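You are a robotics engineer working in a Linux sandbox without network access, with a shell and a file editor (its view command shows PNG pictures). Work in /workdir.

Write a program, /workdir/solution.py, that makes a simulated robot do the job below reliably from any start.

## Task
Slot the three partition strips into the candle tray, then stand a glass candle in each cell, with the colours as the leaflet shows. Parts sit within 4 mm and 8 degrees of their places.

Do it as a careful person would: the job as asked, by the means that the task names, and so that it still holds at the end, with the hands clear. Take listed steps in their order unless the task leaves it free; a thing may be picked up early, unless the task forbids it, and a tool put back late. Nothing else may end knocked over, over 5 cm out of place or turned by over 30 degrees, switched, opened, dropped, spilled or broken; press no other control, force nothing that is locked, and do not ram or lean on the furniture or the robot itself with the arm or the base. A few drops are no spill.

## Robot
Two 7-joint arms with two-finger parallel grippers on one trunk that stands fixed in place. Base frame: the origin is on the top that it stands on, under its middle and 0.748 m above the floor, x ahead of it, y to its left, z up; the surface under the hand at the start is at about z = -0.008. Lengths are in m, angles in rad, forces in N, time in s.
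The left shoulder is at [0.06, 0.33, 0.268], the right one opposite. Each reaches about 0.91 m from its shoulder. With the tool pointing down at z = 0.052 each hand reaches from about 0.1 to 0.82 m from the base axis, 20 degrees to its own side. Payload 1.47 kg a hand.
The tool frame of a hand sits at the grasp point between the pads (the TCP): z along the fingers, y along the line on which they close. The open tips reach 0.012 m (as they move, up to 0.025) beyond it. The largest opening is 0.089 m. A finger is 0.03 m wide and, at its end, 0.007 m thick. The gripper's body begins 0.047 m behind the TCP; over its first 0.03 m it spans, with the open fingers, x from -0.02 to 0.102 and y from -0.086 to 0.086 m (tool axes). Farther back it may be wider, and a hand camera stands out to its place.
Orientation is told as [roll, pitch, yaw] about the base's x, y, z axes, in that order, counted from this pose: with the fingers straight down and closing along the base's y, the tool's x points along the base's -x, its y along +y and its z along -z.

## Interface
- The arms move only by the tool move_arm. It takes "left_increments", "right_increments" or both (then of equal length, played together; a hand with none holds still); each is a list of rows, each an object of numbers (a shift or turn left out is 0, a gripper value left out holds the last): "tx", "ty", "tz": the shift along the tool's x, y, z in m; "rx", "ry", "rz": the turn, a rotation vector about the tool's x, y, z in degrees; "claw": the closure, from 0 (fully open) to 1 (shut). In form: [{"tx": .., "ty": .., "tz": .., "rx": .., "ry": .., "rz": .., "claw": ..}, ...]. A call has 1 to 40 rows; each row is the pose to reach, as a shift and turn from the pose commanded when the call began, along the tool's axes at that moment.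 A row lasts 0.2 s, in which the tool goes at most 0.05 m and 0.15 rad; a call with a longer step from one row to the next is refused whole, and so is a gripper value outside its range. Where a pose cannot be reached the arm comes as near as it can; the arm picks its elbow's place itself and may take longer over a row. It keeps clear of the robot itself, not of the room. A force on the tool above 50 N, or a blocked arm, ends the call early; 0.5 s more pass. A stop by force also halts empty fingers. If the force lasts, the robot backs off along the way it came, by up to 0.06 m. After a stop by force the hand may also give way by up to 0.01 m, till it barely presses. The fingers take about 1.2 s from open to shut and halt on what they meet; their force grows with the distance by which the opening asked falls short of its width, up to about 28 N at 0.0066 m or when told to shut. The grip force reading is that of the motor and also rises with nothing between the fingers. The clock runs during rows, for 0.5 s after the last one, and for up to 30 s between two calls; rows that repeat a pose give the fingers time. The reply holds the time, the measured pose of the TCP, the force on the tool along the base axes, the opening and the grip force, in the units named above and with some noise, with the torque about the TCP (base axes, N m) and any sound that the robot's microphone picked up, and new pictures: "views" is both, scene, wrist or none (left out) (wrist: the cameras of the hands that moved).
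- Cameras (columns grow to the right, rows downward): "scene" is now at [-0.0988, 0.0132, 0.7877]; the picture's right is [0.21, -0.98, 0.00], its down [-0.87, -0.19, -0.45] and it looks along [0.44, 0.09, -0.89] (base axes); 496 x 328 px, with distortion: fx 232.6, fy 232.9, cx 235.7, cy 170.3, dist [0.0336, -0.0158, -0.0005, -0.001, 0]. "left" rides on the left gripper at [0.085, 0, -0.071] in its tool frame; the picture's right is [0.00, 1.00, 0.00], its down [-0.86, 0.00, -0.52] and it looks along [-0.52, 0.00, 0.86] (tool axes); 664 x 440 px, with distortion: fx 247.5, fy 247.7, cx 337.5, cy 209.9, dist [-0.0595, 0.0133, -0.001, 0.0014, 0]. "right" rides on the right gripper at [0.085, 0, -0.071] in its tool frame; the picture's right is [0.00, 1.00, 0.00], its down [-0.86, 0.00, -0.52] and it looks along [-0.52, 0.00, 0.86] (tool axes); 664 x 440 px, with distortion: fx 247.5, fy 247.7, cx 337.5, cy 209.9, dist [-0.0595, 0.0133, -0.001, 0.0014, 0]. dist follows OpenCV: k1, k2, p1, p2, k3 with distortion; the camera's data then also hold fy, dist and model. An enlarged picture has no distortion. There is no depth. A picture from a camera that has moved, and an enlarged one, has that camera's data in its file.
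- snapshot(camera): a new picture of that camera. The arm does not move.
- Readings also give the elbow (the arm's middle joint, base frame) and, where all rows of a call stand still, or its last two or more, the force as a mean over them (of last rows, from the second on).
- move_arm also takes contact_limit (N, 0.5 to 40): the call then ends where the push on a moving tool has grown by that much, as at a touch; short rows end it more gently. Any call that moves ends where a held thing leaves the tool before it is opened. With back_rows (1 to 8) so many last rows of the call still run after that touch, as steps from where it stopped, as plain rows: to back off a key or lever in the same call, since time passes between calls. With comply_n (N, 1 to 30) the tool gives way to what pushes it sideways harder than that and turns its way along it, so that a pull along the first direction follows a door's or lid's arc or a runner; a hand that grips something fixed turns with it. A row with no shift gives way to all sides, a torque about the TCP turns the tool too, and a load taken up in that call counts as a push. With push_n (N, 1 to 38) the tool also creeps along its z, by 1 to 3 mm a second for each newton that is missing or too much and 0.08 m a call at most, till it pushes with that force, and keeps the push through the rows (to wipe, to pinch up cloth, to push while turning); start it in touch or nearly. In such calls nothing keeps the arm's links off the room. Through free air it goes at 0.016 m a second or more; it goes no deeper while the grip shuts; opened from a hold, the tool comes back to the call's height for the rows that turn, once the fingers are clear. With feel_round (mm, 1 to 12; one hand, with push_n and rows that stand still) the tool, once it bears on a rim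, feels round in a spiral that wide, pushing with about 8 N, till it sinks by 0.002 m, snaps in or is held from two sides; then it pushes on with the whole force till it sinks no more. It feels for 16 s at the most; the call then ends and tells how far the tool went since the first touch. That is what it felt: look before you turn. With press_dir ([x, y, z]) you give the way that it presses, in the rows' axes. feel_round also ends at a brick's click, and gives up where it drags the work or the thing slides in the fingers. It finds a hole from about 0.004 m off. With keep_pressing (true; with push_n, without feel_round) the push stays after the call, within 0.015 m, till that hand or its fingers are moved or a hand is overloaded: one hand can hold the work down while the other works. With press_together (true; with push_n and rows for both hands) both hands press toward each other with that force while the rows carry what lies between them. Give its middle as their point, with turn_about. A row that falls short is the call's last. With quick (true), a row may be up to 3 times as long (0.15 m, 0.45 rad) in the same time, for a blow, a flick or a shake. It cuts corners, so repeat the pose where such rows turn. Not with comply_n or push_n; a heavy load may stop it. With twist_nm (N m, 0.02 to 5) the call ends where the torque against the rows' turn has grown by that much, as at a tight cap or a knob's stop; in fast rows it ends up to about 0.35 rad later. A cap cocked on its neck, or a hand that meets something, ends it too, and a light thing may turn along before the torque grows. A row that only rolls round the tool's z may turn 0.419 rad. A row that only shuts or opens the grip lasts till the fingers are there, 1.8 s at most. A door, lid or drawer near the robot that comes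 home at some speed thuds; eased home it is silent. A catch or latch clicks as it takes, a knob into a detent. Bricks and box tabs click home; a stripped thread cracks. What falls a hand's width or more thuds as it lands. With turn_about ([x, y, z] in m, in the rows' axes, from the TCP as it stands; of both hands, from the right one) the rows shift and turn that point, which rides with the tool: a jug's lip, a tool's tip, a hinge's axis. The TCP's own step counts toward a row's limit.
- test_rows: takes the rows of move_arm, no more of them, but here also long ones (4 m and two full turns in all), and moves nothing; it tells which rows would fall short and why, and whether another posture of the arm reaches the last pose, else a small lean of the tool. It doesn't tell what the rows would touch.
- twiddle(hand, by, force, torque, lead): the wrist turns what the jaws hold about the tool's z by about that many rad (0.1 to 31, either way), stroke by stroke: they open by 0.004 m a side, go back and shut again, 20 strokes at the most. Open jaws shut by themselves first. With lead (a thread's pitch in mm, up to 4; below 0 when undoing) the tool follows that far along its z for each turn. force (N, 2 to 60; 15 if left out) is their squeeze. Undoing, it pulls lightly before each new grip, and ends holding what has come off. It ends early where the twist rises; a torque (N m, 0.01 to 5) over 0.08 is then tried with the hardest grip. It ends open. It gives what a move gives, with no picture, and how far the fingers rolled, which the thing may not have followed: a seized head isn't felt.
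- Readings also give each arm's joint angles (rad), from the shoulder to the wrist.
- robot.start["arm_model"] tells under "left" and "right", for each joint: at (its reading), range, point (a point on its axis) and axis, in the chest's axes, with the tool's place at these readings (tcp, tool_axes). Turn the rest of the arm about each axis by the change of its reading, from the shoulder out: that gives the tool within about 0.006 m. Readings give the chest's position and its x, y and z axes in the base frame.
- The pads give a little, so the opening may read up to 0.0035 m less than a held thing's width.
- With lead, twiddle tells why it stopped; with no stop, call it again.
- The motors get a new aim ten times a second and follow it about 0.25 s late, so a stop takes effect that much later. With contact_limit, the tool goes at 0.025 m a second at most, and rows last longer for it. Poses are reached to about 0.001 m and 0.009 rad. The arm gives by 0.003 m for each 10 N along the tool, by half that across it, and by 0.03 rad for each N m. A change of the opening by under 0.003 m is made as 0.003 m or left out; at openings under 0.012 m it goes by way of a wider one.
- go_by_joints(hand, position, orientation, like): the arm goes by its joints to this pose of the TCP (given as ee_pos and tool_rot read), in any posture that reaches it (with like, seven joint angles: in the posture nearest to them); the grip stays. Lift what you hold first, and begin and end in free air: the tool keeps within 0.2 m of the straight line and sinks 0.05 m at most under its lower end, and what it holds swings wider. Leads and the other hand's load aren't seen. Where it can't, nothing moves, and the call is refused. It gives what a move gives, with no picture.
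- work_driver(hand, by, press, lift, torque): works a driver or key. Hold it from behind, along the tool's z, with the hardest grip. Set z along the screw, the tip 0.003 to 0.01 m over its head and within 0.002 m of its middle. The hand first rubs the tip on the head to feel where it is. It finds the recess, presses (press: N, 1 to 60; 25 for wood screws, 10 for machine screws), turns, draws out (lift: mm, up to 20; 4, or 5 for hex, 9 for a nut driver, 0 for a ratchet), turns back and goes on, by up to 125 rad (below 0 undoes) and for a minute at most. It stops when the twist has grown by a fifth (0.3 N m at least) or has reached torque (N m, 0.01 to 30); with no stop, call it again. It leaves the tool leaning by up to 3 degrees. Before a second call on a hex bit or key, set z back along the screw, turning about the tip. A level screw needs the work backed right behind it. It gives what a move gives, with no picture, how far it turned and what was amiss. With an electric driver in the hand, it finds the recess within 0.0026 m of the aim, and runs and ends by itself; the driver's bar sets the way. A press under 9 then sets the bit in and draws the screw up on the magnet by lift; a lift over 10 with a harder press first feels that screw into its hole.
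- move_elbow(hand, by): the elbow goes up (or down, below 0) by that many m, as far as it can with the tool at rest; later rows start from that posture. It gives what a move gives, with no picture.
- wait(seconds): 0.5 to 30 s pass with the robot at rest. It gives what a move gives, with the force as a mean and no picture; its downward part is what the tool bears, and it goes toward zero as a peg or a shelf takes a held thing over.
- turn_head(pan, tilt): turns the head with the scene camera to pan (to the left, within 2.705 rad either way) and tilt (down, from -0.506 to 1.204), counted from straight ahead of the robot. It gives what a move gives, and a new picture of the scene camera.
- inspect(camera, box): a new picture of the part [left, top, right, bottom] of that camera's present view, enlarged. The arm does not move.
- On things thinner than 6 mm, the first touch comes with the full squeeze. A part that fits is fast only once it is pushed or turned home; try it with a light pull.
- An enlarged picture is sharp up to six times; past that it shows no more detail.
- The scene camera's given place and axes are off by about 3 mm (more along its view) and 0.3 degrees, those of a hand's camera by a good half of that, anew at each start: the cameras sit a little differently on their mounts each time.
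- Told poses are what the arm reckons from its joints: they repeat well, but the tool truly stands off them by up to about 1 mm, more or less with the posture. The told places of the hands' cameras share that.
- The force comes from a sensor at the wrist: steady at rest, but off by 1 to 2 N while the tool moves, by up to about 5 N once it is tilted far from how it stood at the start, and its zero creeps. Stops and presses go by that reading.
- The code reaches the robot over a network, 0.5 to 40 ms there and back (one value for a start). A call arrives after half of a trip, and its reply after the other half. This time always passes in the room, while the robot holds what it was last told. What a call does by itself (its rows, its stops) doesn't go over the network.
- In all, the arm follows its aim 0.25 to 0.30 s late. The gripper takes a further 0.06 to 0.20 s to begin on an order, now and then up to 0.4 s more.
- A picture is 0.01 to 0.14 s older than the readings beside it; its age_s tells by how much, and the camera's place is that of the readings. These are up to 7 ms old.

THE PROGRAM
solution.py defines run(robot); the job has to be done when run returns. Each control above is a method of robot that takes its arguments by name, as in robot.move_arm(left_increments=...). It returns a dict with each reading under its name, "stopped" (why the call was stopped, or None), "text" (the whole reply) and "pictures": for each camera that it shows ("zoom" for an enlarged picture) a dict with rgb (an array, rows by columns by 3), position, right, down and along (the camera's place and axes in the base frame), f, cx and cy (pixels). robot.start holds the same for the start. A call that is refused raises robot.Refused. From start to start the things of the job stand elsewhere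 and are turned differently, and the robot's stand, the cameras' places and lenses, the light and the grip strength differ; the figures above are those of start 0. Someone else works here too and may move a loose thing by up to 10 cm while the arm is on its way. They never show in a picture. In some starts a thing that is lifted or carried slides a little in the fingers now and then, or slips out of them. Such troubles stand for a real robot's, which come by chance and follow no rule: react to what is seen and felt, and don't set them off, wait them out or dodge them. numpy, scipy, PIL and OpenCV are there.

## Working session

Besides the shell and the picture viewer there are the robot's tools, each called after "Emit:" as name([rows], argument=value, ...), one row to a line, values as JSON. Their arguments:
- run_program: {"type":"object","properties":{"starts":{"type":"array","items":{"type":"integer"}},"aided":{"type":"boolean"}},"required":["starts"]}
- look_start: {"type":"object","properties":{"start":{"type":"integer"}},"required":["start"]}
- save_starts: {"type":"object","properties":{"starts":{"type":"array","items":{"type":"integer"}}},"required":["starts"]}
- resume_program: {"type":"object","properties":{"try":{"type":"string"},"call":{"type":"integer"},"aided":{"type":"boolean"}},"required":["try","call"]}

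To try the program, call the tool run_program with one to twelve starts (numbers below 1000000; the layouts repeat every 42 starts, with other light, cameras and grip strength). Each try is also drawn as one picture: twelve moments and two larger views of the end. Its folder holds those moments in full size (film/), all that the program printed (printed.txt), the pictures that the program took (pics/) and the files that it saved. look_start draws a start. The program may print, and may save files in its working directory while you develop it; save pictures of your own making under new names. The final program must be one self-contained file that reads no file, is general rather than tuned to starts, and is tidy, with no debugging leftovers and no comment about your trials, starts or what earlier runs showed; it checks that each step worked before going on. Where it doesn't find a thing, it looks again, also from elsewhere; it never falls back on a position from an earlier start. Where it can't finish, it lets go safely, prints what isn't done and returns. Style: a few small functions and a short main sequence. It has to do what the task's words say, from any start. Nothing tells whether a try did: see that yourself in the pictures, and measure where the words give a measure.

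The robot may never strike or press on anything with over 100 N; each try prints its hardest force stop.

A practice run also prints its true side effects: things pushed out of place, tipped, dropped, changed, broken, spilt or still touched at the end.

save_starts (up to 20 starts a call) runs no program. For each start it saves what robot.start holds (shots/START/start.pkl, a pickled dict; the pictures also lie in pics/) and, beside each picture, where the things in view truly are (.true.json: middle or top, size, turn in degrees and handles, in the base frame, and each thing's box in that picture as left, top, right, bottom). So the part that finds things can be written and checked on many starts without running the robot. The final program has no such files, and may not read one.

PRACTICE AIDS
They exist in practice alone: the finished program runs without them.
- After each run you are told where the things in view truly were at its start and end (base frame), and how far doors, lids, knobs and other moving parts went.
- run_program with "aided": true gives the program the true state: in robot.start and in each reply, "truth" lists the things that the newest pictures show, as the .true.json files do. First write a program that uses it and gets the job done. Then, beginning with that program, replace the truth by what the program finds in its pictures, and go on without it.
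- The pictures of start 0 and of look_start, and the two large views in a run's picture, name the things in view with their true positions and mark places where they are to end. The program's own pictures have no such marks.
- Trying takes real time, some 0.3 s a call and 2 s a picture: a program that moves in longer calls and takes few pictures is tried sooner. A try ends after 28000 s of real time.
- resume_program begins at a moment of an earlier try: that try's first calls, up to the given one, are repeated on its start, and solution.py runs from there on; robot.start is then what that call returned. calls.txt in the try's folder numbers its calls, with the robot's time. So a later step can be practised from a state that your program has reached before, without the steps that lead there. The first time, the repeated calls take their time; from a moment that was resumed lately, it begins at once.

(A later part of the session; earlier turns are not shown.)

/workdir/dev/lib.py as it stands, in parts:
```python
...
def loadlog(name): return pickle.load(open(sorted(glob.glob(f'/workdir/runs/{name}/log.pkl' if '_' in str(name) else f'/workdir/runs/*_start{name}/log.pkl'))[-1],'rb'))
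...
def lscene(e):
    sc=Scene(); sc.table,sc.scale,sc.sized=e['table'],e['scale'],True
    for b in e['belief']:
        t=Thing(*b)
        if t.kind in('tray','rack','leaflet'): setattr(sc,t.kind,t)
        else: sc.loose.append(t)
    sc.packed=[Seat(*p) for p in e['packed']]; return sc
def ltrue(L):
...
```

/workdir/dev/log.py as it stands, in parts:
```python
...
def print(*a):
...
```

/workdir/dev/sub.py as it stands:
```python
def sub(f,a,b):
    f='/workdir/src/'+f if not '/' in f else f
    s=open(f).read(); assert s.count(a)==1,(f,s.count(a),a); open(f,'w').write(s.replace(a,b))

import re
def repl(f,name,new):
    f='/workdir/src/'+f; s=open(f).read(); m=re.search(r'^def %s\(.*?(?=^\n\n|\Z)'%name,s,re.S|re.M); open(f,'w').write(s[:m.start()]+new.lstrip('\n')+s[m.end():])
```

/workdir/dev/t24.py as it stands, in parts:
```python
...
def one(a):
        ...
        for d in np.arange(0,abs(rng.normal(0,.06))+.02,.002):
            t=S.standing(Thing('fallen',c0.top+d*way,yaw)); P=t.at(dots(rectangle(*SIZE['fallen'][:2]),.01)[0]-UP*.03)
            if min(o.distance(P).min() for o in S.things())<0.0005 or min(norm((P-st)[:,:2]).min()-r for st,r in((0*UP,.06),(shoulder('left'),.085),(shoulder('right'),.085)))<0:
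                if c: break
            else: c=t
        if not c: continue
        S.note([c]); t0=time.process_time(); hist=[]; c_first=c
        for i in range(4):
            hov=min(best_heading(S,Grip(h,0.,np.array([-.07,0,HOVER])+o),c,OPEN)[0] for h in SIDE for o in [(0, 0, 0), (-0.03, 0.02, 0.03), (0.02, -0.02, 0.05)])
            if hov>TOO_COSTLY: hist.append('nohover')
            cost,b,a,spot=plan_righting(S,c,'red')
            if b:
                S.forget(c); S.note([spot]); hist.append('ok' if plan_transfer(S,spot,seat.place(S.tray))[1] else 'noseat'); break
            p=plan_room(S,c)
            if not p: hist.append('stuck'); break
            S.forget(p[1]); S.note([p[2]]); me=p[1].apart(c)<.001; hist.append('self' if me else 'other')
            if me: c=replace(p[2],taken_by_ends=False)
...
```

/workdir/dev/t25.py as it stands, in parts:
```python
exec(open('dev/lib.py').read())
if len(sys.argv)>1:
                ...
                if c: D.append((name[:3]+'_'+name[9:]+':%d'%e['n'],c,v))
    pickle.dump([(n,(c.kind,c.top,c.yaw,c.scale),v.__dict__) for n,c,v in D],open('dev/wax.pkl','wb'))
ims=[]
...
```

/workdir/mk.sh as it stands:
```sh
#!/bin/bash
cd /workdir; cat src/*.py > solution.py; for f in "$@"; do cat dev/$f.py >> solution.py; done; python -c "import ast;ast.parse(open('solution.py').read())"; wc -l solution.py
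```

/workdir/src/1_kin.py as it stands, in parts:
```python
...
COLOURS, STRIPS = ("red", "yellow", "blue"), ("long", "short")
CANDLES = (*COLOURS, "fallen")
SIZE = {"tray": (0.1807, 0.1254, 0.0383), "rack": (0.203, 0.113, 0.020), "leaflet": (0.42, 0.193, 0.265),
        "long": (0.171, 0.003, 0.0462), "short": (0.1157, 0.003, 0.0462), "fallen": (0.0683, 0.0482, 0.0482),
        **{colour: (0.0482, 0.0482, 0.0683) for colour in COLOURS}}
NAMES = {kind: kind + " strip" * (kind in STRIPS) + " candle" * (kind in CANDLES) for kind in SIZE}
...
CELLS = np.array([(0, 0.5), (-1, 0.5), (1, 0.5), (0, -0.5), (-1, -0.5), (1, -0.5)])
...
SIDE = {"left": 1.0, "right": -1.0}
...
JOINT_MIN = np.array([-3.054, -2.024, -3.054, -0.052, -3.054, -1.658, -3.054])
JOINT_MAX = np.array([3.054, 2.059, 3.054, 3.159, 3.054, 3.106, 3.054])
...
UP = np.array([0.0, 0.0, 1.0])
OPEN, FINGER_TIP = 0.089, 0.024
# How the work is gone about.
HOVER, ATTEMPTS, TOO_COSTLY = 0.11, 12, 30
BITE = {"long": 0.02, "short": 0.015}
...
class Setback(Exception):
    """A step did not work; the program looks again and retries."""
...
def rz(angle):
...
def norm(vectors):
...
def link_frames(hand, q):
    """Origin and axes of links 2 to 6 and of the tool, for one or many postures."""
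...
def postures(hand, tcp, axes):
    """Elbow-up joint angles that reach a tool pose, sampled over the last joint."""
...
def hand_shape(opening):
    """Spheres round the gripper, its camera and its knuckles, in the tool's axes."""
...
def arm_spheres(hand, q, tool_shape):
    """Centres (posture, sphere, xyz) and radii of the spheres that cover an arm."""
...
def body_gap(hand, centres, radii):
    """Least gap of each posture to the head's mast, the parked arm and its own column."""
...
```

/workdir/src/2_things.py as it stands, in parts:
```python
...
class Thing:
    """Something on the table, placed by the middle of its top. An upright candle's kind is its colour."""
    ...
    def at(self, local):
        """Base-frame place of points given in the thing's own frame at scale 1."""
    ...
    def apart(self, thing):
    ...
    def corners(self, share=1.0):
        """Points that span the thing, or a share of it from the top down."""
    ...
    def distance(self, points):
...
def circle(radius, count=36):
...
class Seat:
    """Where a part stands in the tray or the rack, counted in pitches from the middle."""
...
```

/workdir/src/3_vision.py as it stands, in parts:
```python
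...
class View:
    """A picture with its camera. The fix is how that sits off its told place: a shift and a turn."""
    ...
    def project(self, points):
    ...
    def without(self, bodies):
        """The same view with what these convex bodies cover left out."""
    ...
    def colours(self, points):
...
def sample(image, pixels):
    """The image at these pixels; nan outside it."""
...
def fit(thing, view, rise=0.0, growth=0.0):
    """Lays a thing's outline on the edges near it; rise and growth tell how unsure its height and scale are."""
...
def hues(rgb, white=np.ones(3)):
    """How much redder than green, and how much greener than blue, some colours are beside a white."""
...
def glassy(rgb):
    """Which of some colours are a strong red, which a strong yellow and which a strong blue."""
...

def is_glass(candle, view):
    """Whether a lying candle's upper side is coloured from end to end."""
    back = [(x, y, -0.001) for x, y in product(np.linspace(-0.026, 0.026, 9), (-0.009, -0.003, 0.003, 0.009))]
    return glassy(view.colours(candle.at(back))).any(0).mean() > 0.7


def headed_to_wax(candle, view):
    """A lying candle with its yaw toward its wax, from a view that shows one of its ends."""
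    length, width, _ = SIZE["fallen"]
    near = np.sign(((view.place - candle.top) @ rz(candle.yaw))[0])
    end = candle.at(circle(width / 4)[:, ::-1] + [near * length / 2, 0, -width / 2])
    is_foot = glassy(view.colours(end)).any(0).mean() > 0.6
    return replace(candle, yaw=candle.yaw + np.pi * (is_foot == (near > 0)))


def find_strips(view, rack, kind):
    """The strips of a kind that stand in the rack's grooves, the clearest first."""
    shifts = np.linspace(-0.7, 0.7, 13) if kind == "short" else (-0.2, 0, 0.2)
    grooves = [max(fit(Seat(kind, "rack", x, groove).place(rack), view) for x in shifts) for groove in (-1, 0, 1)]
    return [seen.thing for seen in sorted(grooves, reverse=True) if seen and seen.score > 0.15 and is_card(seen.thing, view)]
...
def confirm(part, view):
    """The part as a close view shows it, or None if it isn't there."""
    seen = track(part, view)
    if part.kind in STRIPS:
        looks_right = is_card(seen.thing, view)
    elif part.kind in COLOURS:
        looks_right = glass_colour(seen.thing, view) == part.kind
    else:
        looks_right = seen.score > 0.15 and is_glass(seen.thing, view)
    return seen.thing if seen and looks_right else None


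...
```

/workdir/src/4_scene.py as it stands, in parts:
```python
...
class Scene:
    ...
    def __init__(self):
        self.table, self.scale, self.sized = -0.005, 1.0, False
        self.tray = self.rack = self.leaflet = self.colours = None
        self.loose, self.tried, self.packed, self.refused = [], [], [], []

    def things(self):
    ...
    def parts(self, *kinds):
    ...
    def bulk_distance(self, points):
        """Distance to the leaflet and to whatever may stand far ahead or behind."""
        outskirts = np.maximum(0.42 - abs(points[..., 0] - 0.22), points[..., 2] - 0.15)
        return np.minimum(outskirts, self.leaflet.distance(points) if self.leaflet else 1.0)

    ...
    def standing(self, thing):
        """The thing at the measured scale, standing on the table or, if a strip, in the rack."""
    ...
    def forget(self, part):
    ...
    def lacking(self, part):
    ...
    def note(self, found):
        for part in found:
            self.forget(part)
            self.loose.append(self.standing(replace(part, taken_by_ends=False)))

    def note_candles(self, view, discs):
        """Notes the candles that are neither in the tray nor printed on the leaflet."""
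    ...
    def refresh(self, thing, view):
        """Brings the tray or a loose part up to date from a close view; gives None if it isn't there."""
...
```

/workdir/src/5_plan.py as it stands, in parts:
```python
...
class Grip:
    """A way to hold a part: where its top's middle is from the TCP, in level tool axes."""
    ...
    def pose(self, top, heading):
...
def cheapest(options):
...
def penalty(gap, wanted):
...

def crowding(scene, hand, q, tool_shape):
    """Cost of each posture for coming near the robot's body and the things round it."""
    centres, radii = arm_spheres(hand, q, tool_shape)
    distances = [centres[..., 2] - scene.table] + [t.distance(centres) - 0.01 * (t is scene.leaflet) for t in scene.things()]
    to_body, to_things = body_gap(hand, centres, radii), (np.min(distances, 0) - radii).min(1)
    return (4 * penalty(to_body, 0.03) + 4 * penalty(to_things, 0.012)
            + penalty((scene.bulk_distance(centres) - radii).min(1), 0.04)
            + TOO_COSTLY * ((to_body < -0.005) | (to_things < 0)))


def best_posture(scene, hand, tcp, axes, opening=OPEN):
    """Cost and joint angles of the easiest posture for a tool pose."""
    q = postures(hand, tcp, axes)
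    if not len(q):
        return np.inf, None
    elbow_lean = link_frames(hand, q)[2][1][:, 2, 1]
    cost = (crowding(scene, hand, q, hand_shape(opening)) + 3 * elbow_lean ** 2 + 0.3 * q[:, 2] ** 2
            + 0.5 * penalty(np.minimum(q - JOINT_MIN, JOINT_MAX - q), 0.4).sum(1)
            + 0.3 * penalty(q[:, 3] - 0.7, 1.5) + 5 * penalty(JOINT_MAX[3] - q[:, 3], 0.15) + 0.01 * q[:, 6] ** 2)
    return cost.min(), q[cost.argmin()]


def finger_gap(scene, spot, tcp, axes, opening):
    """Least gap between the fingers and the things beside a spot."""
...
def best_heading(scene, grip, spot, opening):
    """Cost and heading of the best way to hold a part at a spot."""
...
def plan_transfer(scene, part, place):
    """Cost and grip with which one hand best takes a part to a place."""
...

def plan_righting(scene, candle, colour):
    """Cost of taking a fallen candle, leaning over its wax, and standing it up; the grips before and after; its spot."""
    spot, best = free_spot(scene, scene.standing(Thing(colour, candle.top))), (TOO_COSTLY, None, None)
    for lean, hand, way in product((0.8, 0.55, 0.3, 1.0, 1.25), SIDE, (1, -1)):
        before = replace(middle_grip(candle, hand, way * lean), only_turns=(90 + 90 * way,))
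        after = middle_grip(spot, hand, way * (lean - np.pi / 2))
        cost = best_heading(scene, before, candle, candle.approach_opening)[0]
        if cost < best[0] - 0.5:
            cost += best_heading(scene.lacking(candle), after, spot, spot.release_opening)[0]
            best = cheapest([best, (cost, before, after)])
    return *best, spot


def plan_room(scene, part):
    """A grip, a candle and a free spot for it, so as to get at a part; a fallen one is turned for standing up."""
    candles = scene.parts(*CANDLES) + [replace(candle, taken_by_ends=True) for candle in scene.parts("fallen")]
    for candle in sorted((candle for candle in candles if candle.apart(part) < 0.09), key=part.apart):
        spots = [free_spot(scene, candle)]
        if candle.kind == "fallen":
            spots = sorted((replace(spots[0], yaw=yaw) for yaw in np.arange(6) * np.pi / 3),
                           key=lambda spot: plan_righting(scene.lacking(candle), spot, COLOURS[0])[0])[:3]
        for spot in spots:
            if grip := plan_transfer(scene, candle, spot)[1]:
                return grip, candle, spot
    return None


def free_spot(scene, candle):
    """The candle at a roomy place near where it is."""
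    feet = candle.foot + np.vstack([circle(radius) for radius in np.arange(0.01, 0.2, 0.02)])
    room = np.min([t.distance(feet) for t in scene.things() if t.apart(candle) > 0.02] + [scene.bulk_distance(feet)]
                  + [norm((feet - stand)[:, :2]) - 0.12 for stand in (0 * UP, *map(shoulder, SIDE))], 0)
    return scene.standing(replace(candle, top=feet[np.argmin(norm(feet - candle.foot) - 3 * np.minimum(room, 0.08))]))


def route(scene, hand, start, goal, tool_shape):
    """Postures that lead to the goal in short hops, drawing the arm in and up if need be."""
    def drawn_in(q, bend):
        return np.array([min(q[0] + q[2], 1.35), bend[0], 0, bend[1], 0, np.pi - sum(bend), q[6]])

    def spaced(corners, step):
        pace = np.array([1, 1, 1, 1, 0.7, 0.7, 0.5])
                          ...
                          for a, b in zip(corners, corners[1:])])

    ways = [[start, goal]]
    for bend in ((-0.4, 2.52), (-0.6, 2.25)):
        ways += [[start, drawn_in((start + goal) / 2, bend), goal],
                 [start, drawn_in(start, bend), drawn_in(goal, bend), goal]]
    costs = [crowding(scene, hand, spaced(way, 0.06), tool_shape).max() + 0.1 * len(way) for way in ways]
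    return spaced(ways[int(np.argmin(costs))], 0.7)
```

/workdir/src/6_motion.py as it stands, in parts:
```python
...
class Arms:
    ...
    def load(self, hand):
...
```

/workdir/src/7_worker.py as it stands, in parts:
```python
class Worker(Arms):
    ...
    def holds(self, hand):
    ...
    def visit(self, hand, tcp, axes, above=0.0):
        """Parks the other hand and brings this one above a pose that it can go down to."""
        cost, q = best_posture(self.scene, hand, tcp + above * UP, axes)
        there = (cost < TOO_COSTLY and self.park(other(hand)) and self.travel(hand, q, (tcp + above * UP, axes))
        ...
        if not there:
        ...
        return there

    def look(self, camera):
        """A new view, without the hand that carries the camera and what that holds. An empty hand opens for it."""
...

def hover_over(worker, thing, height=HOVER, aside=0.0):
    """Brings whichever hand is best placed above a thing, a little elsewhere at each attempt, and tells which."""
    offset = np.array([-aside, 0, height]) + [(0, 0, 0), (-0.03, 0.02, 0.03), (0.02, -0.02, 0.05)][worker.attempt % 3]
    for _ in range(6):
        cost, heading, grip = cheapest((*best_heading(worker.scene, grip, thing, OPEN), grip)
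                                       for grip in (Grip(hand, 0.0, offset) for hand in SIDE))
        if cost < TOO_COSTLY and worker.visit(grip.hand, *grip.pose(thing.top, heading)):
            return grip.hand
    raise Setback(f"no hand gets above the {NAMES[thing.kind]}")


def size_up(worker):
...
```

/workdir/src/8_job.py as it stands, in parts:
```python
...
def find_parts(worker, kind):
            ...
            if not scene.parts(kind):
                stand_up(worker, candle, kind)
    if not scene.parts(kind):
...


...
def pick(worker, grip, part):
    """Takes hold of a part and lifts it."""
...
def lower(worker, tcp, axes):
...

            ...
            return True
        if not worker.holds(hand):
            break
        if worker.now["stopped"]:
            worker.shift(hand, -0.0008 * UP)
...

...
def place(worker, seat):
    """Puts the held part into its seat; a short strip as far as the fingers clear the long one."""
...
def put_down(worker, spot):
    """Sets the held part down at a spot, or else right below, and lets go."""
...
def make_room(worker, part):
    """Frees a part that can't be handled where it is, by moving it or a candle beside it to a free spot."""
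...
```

View /workdir/view/a.png

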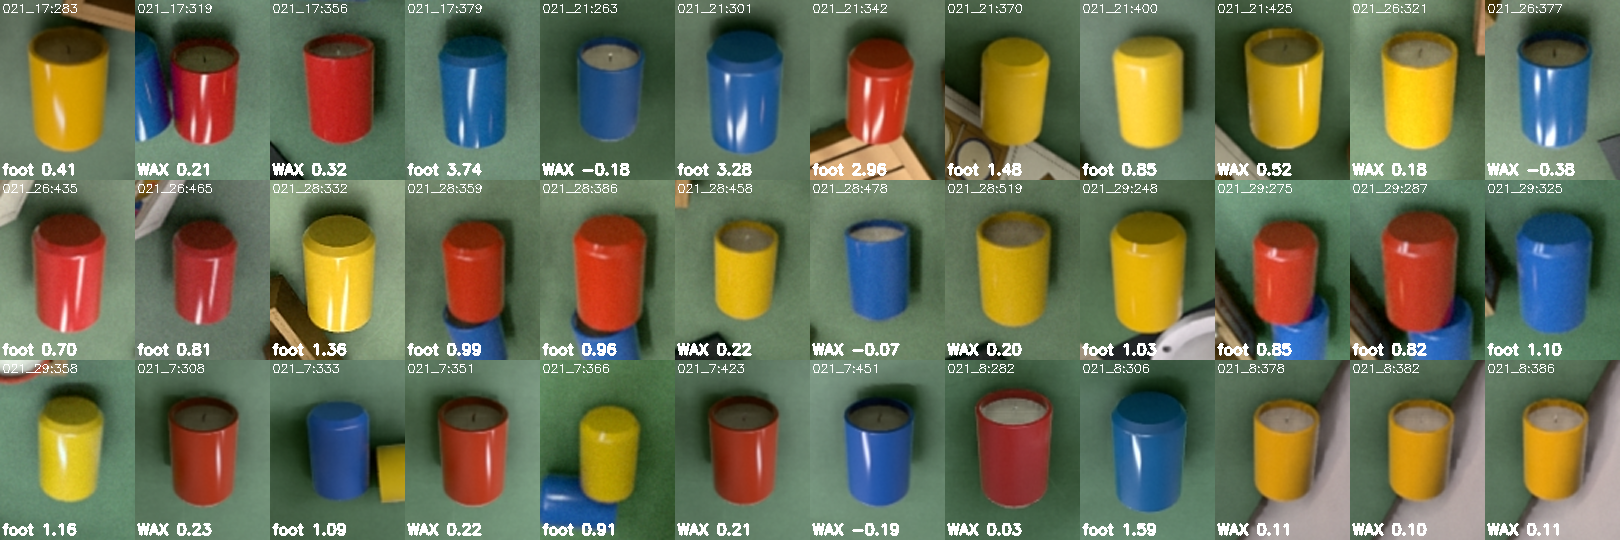

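```bash
cd /workdir && cat > dev/t26.py <<'EOF'
exec(open('dev/lib.py').read())
R=[]
for n,c,d in pickle.load(open('dev/wax.pkl','rb')):
    v=View.__new__(View); v.__dict__=d; c=Thing(*c); h=headed_to_wax(c,v)
    if n=='021_17:283' and len(sys.argv)<2: h=replace(h,yaw=h.yaw+np.pi)
    near=np.sign(((v.place-h.top)@rz(h.yaw))[0]); end=h.at(circle(.012)[:,::-1]+[near*.034,0,-.024])
    side=np.median(v.colours(h.at([(x,y,-.003) for x in np.linspace(-.026,.026,9) for y in np.linspace(-.015,.015,7)])),0); col=np.median(v.colours(end),0)
    i,j=side.argmin(),side.argmax()
    f1=(1-col[i]/col[j])/(1-side[i]/side[j]); f2=np.log((col[j]+3)/(col[i]+3))/np.log((side[j]+3)/(side[i]+3))
    ds=fit(h,v,.001).score-fit(replace(h,yaw=h.yaw+np.pi),v,.001).score
    R.append((n,near>0,f1,f2,ds))
for k in (2,3):
    print('wax',sorted([(round(float(r[k]),2),r[0]) for r in R if r[1]])[-4:]); print('foot',sorted([(round(float(r[k]),2),r[0]) for r in R if not r[1]])[:4])
print(np.percentile([r[4] for r in R],[0,2,5,10,25,50]).round(3).tolist(), sorted([(round(float(r[4]),2),r[0]) for r in R])[:12])
EOF
python dev/t26.py
```

```text
wax [(0.79, '021_17:356'), (0.82, '018_22:352'), (0.85, '021_17:283'), (0.9, '021_17:319')]
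foot [(0.89, '018_21:398'), (0.89, '018_21:611'), (0.91, '018_21:546'), (0.91, '020_29:317')]
wax [(0.52, '018_22:301'), (0.53, '020_21:333'), (0.57, '021_17:356'), (0.74, '021_17:319')]
foot [(0.7, '020_28:695'), (0.72, '020_28:583'), (0.73, '020_28:805'), (0.77, '020_28:470')]
[-0.083, -0.011, 0.05, 0.083, 0.1, 0.142] [(-0.08, '020_21:220'), (-0.05, '018_25:326'), (-0.02, '020_21:213'), (-0.02, '021_8:378'), (0.02, '018_22:301'), (0.02, '020_28:356'), (0.03, '021_17:319'), (0.05, '020_21:498'), (0.05, '020_21:568'), (0.05, '020_28:330'), (0.05, '021_28:359'), (0.05, '021_7:423')]
```

```bash
cd /workdir && python - <<'EOF'
s=open('dev/t26.py').read()
s=s.replace("    ds=fit","    a,b=np.array(hues(side)),np.array(hues(col*side.max()/col.max())); f1=a@b/(a@a); f2=1-norm(a-b)/norm(a)\n    ds=fit")
s+="\nprint(sorted([(round(float((0.65-r[2])*(1 if r[1] else -1)+r[4]),2),r[0]) for r in R])[:6])\n"
open('dev/t26.py','w').write(s)
EOF
python dev/t26.py | cut -c1-250
```

```text
wax [(0.46, '018_25:283'), (0.5, '021_17:283'), (0.51, '021_21:425'), (0.54, '018_22:352')]
foot [(0.65, '021_16:310'), (0.77, '020_28:695'), (0.8, '020_23:469'), (0.8, '020_28:583')]
wax [(0.46, '018_25:283'), (0.49, '021_17:283'), (0.51, '021_21:425'), (0.54, '018_22:352')]
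foot [(-1.36, '021_16:356'), (-0.65, '021_8:306'), (-0.35, '021_16:299'), (-0.24, '021_21:301')]
[-0.083, -0.011, 0.05, 0.083, 0.1, 0.142] [(-0.08, '020_21:220'), (-0.05, '018_25:326'), (-0.02, '020_21:213'), (-0.02, '021_8:378'), (0.02, '018_22:301'), (0.02, '020_28:356'), (0.03, '021_17:319'), (0.05, '020_21:498'), (0.05, '020_21:568'), (0.05,
[(0.21, '018_22:301'), (0.25, '021_16:310'), (0.27, '020_28:695'), (0.27, '021_17:283'), (0.29, '018_22:352'), (0.29, '018_25:283')]
```

```bash
cd /workdir && python - <<'EOF'
exec(open('dev/sub.py').read())
repl('3_vision.py','is_glass','''
def back_colours(candle, view):
    """The colours of a lying candle's upper side, from end to end."""
    back = product(np.linspace(-0.026, 0.026, 9), np.linspace(-0.015, 0.015, 7), [-0.003])
    return view.colours(candle.at(list(back)))
''')
repl('3_vision.py','headed_to_wax','''
def headed_to_wax(candle, view):
    """A lying candle with its yaw toward its wax: that end is paler than the glass and isn't bevelled."""
    length, width, _ = SIZE["fallen"]
    yaw = candle.yaw + np.pi * (((view.place - candle.top) @ rz(candle.yaw))[0] < 0)
    toward, away = (fit(replace(candle, yaw=yaw + turn), view) for turn in (0, np.pi))
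    end = toward.thing.at(circle(width / 4)[:, ::-1] + [length / 2, 0, -width / 2])
    if sample(view.hidden, view.project(end)).mean() < 0.3:
        glass, face = np.median(back_colours(candle, view), 0), np.median(view.colours(end), 0)
        hue = np.array(hues(glass))
        toward.score += 0.62 - hue @ hues(face * glass.max() / face.max()) / (hue @ hue)
    return max(toward, away).thing
''')
sub('3_vision.py','seen.score > 0.15 and is_glass(seen.thing, view)','seen.score > 0.15 and glassy(back_colours(seen.thing, view)).any(0).mean() > 0.7')
repl('8_job.py','stand_up','''
def stand_up(worker, candle):
    """Stands a fallen candle on a free spot."""
    scene = worker.scene
    view = worker.look(hover_over(worker, candle, aside=0.07))
    if not (candle := scene.refresh(candle, view)):
        raise Setback("the fallen candle isn't seen where it was")
    candle = headed_to_wax(candle, view.without(thing.corners() for thing in scene.lacking(candle).things()))
    scene.note([candle])
    _, before, after, spot = plan_righting(scene, candle)
    if not before:
        make_room(worker, candle)
    pick(worker, before, candle)
    worker.grip, worker.part = after, replace(spot, kind=COLOURS[glassy(back_colours(candle, view)).sum(1).argmax()])
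    put_down(worker, worker.part)
''')
sub('8_job.py','stand_up(worker, candle, kind)','stand_up(worker, candle)')
sub('8_job.py','''        if not worker.holds(hand):
            break
        if worker.now["stopped"]:''','''        if not worker.holds(hand) or "blocked" in str(worker.now["stopped"]):
            break
        if worker.now["stopped"]:''')
sub('5_plan.py','def plan_righting(scene, candle, colour):','def plan_righting(scene, candle):')
sub('5_plan.py','Thing(colour, candle.top)','Thing(COLOURS[0], candle.top)')
sub('5_plan.py','plan_righting(scene.lacking(candle), spot, COLOURS[0])[0]','plan_righting(scene.lacking(candle), spot)[0]')
repl('5_plan.py','crowding','''
def crowding(hand, q, tool_shape):
    """Cost of each posture for coming near the robot's own body."""
    gap = body_gap(hand, *arm_spheres(hand, q, tool_shape))
    return 4 * penalty(gap, 0.03) + TOO_COSTLY * (gap < -0.005)


def clutter(scene, hand, q, tool_shape):
    """Cost of each posture for coming near the things round the robot; the arm keeps farther off than the hand."""
    centres, radii = arm_spheres(hand, q, tool_shape)
    radii[:-len(tool_shape)] += 0.012
    to_things = (np.min([centres[..., 2] - scene.table] + [t.distance(centres) for t in scene.things()], 0) - radii).min(1)
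    to_bulk = (scene.bulk_distance(centres) - radii).min(1)
    gap = np.minimum(to_things, to_bulk - 0.01)
    return 4 * penalty(gap, 0.012) + penalty(to_bulk, 0.04) + TOO_COSTLY * (gap < 0)
''')
repl('5_plan.py','best_posture','''
def best_posture(scene, hand, tcp, axes, opening=OPEN):
    """Cost and joint angles of the posture that the arm takes to for a tool pose."""
    q, shape = postures(hand, tcp, axes), hand_shape(opening)
    if not len(q):
        return np.inf, None
    elbow_lean = link_frames(hand, q)[2][1][:, 2, 1]
    cost = (crowding(hand, q, shape) + 3 * elbow_lean ** 2 + 0.3 * q[:, 2] ** 2
            + 0.5 * penalty(np.minimum(q - JOINT_MIN, JOINT_MAX - q), 0.4).sum(1)
            + 0.3 * penalty(q[:, 3] - 0.7, 1.5) + 5 * penalty(JOINT_MAX[3] - q[:, 3], 0.15) + 0.01 * q[:, 6] ** 2)
    easiest = q[cost.argmin()]
    return cost.min() + clutter(scene, hand, easiest[None], shape)[0], easiest
''')
sub('5_plan.py','''    costs = [crowding(scene, hand, spaced(way, 0.06), tool_shape).max() + 0.1 * len(way) for way in ways]
    return spaced(ways[int(np.argmin(costs))], 0.7)''','''    return spaced(min(ways, key=cost), 0.7)''')
sub('5_plan.py','''    ways = [[start, goal]]
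''','''    def cost(way):
        q = spaced(way, 0.06)
        return max(crowding(hand, q, tool_shape) + clutter(scene, hand, q, tool_shape)) + 0.1 * len(way)

    ways = [[start, goal]]
''')
sub('4_scene.py','self.table, self.scale, self.sized = -0.005, 1.0, False','self.table, self.scale, self.sized, self.spread = -0.005, 1.0, False, 0.37')
sub('4_scene.py','''        """Distance to the leaflet and to whatever may stand far ahead or behind."""
        outskirts = np.maximum(0.42 - abs(points[..., 0] - 0.22), points[..., 2] - 0.15)
''','''        """Distance to the leaflet, and to the cartons and walls that may stand beyond the parts, ahead or behind."""
        out = abs(points[..., 0] - MIDLINE)
        outskirts = np.maximum(self.spread - out, np.minimum(points[..., 2] - 0.15, 0.5 - out))
''')
sub('4_scene.py','''            self.loose.append(self.standing(replace(part, taken_by_ends=False)))
''','''            self.loose.append(self.standing(replace(part, taken_by_ends=False)))
            self.spread = max(self.spread, abs(part.top[0] - MIDLINE) + (0.025 if part.kind == "fallen" else 0.08))
''')
sub('1_kin.py','HOVER, ATTEMPTS, TOO_COSTLY = 0.11, 12, 30','HOVER, MIDLINE, ATTEMPTS, TOO_COSTLY = 0.11, 0.2, 12, 30')
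repl('7_worker.py','hover_over','''
def hover_over(worker, thing, height=HOVER, aside=0.0):
    """Brings whichever hand is best placed above a thing, a little elsewhere at each attempt, and tells which."""
    offsets = np.array([(0, 0, 0), (-0.03, 0.02 + aside, 0.03), (0.02, -0.02 - aside, 0.05)]) + [-aside, 0, height]
    for turn in range(worker.attempt, worker.attempt + 6):
        cost, heading, grip = cheapest((*best_heading(worker.scene, grip, thing, OPEN), grip)
                                       for grip in (Grip(hand, 0.0, offsets[turn % 3]) for hand in SIDE))
        if cost < TOO_COSTLY and worker.visit(grip.hand, *grip.pose(thing.top, heading)):
            return grip.hand
    raise Setback(f"no hand gets above the {NAMES[thing.kind]}")
''')
s=open('dev/lib.py').read()
s=s.replace("        else: sc.loose.append(t)\n","        else: sc.loose.append(t); sc.spread=max(sc.spread,abs(t.top[0]-MIDLINE)+(0.025 if t.kind=='fallen' else 0.08))\n"); open('dev/lib.py','w').write(s)
EOF
python dev/t26.py new | cut -c1-200; cat dev/t22.py
```

```text
wax [(0.48, '018_25:283'), (0.5, '021_17:283'), (0.53, '021_21:425'), (0.56, '018_22:352')]
foot [(0.65, '021_16:310'), (0.77, '020_28:695'), (0.79, '020_28:583'), (0.8, '020_23:469')]
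wax [(0.48, '018_25:283'), (0.5, '021_17:283'), (0.53, '021_21:425'), (0.56, '018_22:352')]
foot [(-1.26, '021_16:356'), (-0.64, '021_8:306'), (-0.29, '021_16:299'), (-0.22, '021_21:301')]
[-0.117, -0.011, 0.05, 0.083, 0.1, 0.15] [(-0.12, '020_21:220'), (-0.02, '018_25:326'), (-0.02, '020_21:213'), (-0.02, '021_8:378'), (0.02, '020_28:356'), (0.03, '021_17:319'), (0.05, '020_21:498'), (
[(0.24, '021_21:425'), (0.25, '021_16:310'), (0.26, '021_17:283'), (0.27, '018_25:283'), (0.27, '020_28:695'), (0.28, '018_22:352')]
exec(open('dev/lib.py').read())
for d in [d for a in sys.argv[1:] for d in sorted(glob.glob(f'runs/{a}*/log.pkl'))]:
    name=d.split('/')[1]; L=loadlog(name); G=[]
    for e in L:
        if e['name'] in('move_arm','go_by_joints') and 'reply' in e and e['table']!=-.005:
            h='left' if 'left' in str(e['args']) else 'right'; r=e['reply']; S=lscene(e); c,rad=arm_spheres(h,np.array(r[h+'_joint angles'])[None],hand_shape(r[h+'_gripper_width']))
            G.append((e['n'],body_gap(h,c,rad)[0],(S.bulk_distance(c)-rad).min(),min((t.distance(c)-rad).min() for t in S.things()),(c[...,2]-S.table-rad).min()))
    G=np.array(G)
    if G[:,2:].min()<.02 or G[:,1].min()<0: print(name,*['%s %.0f@%d'%(l,G[:,i+1].min()*1000,G[G[:,i+1].argmin(),0]) for i,l in enumerate(('body','bulk','things','table'))])
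```

```bash
cd /workdir && cat > dev/t27.py <<'EOF'
exec(open('dev/lib.py').read())
from multiprocessing import Pool
def one(s):
    L=loadlog(s); E=[e for e in L if 'belief' in e]
    S=lscene([e for e in E if 'pick' in e['stack']][0]); S.loose=S.parts(*COLOURS)
    for e in E:
        if len(e['packed'])<3: S.note([Thing(*b) for b in e['belief'] if b[0] in STRIPS])
    seats=[Seat("long", "tray", 0, 0), Seat("short", "tray", -0.5, 0, np.pi / 2), Seat("short", "tray", 0.5, 0, np.pi / 2)]+[Seat(k,'tray',*c) for k,c in zip(['yellow','red','blue','yellow','blue','red'],CELLS)]
    out=[]
    for seat in seats:
        if not S.parts(seat.kind): out.append('?'); continue
        cost,grip,part=cheapest((*plan_transfer(S,p,seat.place(S.tray)),p) for p in S.parts(seat.kind))
        if not grip:
            p=plan_room(S,part); out.append('ROOM' if p else 'STUCK')
            if p:
                S.forget(p[1]); S.note([p[2]]); cost,grip,part=cheapest((*plan_transfer(S,p,seat.place(S.tray)),p) for p in S.parts(seat.kind))
        out.append('%s%.0f%s'%(grip.hand[0],cost,'(%g)'%grip.tilt if grip.tilt else '') if grip else 'FAIL'); S.forget(part); S.packed.append(seat)
    return s,' '.join(out),round(S.spread,2)
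with Pool(2) as p:
    for r in p.map(one,list(map(int,sys.argv[1:])) or range(30),1): print(*r)
EOF
time OMP_NUM_THREADS=1 OPENBLAS_NUM_THREADS=1 python dev/t27.py; python - <<'EOF'
exec(open('dev/lib.py').read())
L=loadlog('021_start8'); S=lscene([e for e in L if e.get('n')==379][0]); c=S.parts('fallen')[0]; print(c,S.spread)
for yaw in np.arange(8)*np.pi/4:
    c=replace(c,yaw=yaw); S.note([c]); offsets = np.array([(0, 0, 0), (-0.03, 0.09, 0.03), (0.02, -0.09, 0.05)]) + [-.07, 0, HOVER]
    r=plan_righting(S,c); p=None if r[1] else plan_room(S,c)
    print(round(np.degrees(yaw)),[round(min(99,*[best_heading(S,Grip(h,0.,o),c,OPEN)[0] for h in SIDE])) for o in offsets],round(r[0]),r[1] and r[1].tilt,r[3].top,p and (p[0].tilt,p[1].taken_by_ends,p[2].top,p[2].yaw))
EOF
```

```text
0 r0 r0 r2(0.5) r0 l0 r0 r0 l1 r1 0.37
1 l1(-0.25) r1(0.25) r1(0.25) r0 r0 r0 r0 l2(-0.25) r1 0.37
2 r0 r0 r1(0.25) l0 l0 r0 l0 r1 l1 0.37
3 r0 r0 r0 r0 l0 r0 r0 l1 l1 0.37
4 r0 l0 r0 l0 r0 r0 l0 r1 r1 0.37
5 l0 r0 r0 r0 r0 l0 l0 l1 l1 0.37
6 r0 r0 r0 l0 l0 l0 l0 l1 l1 0.37
7 r3(0.7) r2(-0.25) r2(-0.25) l1 r2(0.5) l0 l0 l4(-0.25) l1 0.37
8 l0 l0 l0 l0 r0 r2(0.5) r1(-0.25) r4(-0.25) l2(0.25) 0.37
9 l0 r0 r0 l0 l0 l0 l0 l1 l1 0.37
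10 r1(0.25) r1(0.25) l3(0.5) r0 r0 r0 l1(-0.25) r1 r1 0.37
11 l0 r1(0.25) r1(0.25) l0 l0 r0 l0 r1 r1 0.37
12 r0 r0 r0 l0 l0 l0 l0 r1 l1 0.37
13 r1(0.25) r1(0.25) r2(0.25) r0 r0 r0 r1(-0.25) l1 r1 0.37
14 r0 r1 l10(0.7) l0 l0 l0 r0 l1 l1 0.37
15 l1(-0.25) r1(0.25) l3(0.5) l1(-0.25) r0 r0 l0 l1 r1 0.37
16 r1(0.25) r0 r0 r0 r0 r0 r1(-0.25) r4(0.5) r5(-0.25) 0.43
17 r0 r0 r2(0.7) r0 l0 l0 l0 l1 l1 0.37
18 r0 r0 l0 r0 r0 r0 l0 r3(0.5) r1 0.37
19 l0 l1 r1(0.25) r0 l0 r0 r0 l1 r1 0.37
20 l0 r0 r0 l0 l0 l0 l1(0.25) l1 l1 0.37
21 r0 r0 r0 r0 l0 r0 r0 l1 r1 0.42
22 l0 r0 r1(0.25) r0 l0 r0 l1(-0.25) l1 l2 0.37
23 r0 r0 r0 r0 r0 r0 l0 l1 r2 0.37
24 r0 r0 r1(0.25) l0 r0 r0 r0 l1 l1 0.37
25 r0 r0 r2(0.5) l0 l0 r0 l1(-0.25) l1 r1 0.37
26 r0 r0 r0 l0 l0 l0 r1(-0.25) r1 r1 0.37
27 l0 r0 r0 r0 l0 r0 r0 r1 l1 0.37
28 l0 r0 r0 l0 r0 l0 l0 r2(-0.25) l1 0.37
29 r0 r0 r0 l0 l0 r0 l0 r1 l1 0.37
Thing(kind='fallen', top=array([0.74, 0.23, 0.05]), yaw=2.0874845949932266, scale=1.0157159622103868, taken_by_ends=False) 0.5680981673585216
0 [0, 0, 1] 30 None [0.69 0.23 0.07] None
45 [36, 99, 0] 30 None [0.69 0.23 0.07] None
90 [99, 0, 0] 30 None [0.69 0.23 0.07] (1.0, True, array([0.69, 0.23, 0.05]), np.float64(2.0943951023931953))
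135 [36, 0, 99] 30 None [0.69 0.23 0.07] (1.0, False, array([0.69, 0.23, 0.05]), np.float64(3.141592653589793))
180 [0, 0, 1] 0 -0.55 [0.69 0.23 0.07] None
225 [36, 99, 0] 5 1.25 [0.69 0.23 0.07] None
270 [99, 0, 0] 30 None [0.69 0.23 0.07] (1.0, True, array([0.69, 0.23, 0.05]), np.float64(4.1887902047863905))
315 [36, 0, 99] 30 None [0.69 0.23 0.07] None
real	1m4.926s
user	2m5.948s
sys	0m1.189s
```

```bash
cd /workdir && python - <<'EOF'
exec(open('dev/sub.py').read())
repl('5_plan.py','free_spot','''
def free_spot(scene, candle):
    """The candle at a roomy place near where it is."""
    feet = candle.foot + np.vstack([circle(radius) for radius in np.arange(0.01, 0.2, 0.02)])
    room = np.min([t.distance(feet) for t in scene.lacking(candle).things()] + [scene.bulk_distance(feet) - 0.03]
                  + [norm((feet - stand)[:, :2]) - 0.12 for stand in (0 * UP, *map(shoulder, SIDE))]
                  + [feet[:, 0] - 0.05], 0)
    return scene.standing(replace(candle, top=feet[np.argmin(norm(feet - candle.foot) - 3 * np.minimum(room, 0.08))]))
''')
EOF
time OMP_NUM_THREADS=1 OPENBLAS_NUM_THREADS=1 python dev/t24.py 10 1
```

```text
multiprocessing.pool.RemoteTraceback: 
"""
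Traceback (most recent call last):
  File "/workdir/dev/t24.py", line 31, in one
    cost,b,a,spot=plan_righting(S,c,'red')
                  ~~~~~~~~~~~~~^^^^^^^^^^^
TypeError: plan_righting() takes 2 positional arguments but 3 were given
"""

The above exception was the direct cause of the following exception:

Traceback (most recent call last):
  File "/workdir/dev/t24.py", line 41, in <module>
    with Pool(os.cpu_count()) as p: R=[r for rs in p.map(one,[(s,int(sys.argv[2])) for s in (map(int,sys.argv[3:]) if sys.argv[3:] else range(30))],1) if rs for r in rs]
                                                   ~~~~~^^^^^^^^^^^^^^^^^^^^^^^^^^^^^^^^^^^^^^^^^^^^^^^^^^^^^^^^^^^^^^^^^^^^^^^^^^^^^^^^^^^^^^^^^^^^^^
TypeError: plan_righting() takes 2 positional arguments but 3 were given

real	0m1.786s
user	0m2.316s
sys	0m0.764s
```

```bash
cd /workdir && sed -i "s/plan_righting(S,c,'red')/plan_righting(S,c)/; s/(-0.03, 0.02, 0.03), (0.02, -0.02, 0.05)/(-0.03, 0.09, 0.03), (0.02, -0.09, 0.05)/" dev/t24.py; time OMP_NUM_THREADS=1 OPENBLAS_NUM_THREADS=1 python dev/t24.py 10 1 2>&1 | tail -20
```

```text
Counter({('ok',): 208, ('self', 'ok'): 84, ('self', 'self', 'self', 'self'): 2, ('self', 'self', 'ok'): 1, ('other', 'self', 'ok'): 1, ('self', 'self', 'self', 'ok'): 1, ('stuck',): 1}) cpu mean 1.3 max 5.5
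20 ('stuck',) [0.188, -0.13] 313 {'tray': 0.033}
28 ('self', 'self', 'self', 'self') [0.047, -0.157] 114 {}
29 ('self', 'self', 'self', 'self') [0.046, -0.117] 309 {}
real	3m29.033s
user	6m34.639s
sys	0m0.815s
```

```bash
cd /workdir && python - <<'EOF'
exec(open('dev/sub.py').read())
repl('5_plan.py','free_spot','''
def free_spot(scene, candle, wanted=0.08):
    """The candle at a place near by with about that much room round it."""
    feet = candle.foot + np.vstack([circle(radius) for radius in np.arange(0.01, 2.5 * wanted, 0.02)])
    room = np.min([t.distance(feet) for t in scene.lacking(candle).things()]
                  + [norm((feet - stand)[:, :2]) - 0.12 for stand in (0 * UP, *map(shoulder, SIDE))]
                  + [scene.bulk_distance(feet) - 0.03, feet[:, 0] - 0.05], 0)
    return scene.standing(replace(candle, top=feet[np.argmin(norm(feet - candle.foot) - 5 * np.minimum(room, wanted))]))
''')
repl('5_plan.py','plan_room','''
def plan_room(scene, part):
    """A grip, a candle and a free spot for it, so as to get at a part; a fallen one is turned for standing up."""
    candles = scene.parts(*CANDLES) + [replace(candle, taken_by_ends=True) for candle in scene.parts("fallen")]
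    for candle in sorted((candle for candle in candles if candle.apart(part) < 0.09), key=part.apart):
        spots = [free_spot(scene, candle, room) for room in (0.08, 0.12)]
        if candle.kind == "fallen":
            spots = [replace(spot, yaw=yaw) for spot in spots for yaw in np.arange(5) * 0.4 * np.pi]
            spots.sort(key=lambda spot: plan_righting(scene.lacking(candle), spot)[0] + 30 * spot.apart(candle))
        for spot in spots[:4]:
            if grip := plan_transfer(scene, candle, spot)[1]:
                return grip, candle, spot
    return None
''')
EOF
time OMP_NUM_THREADS=1 OPENBLAS_NUM_THREADS=1 python dev/t24.py 10 1 2>&1 | tail -20; ./mk.sh x2 log
```

```text
Counter({('ok',): 209, ('self', 'ok'): 87, ('other', 'self', 'ok'): 1, ('stuck',): 1}) cpu mean 1.4 max 6.0
20 ('stuck',) [0.188, -0.13] 313 {'tray': 0.033}
1360 solution.py
real	3m34.905s
user	6m50.634s
sys	0m0.921s
```

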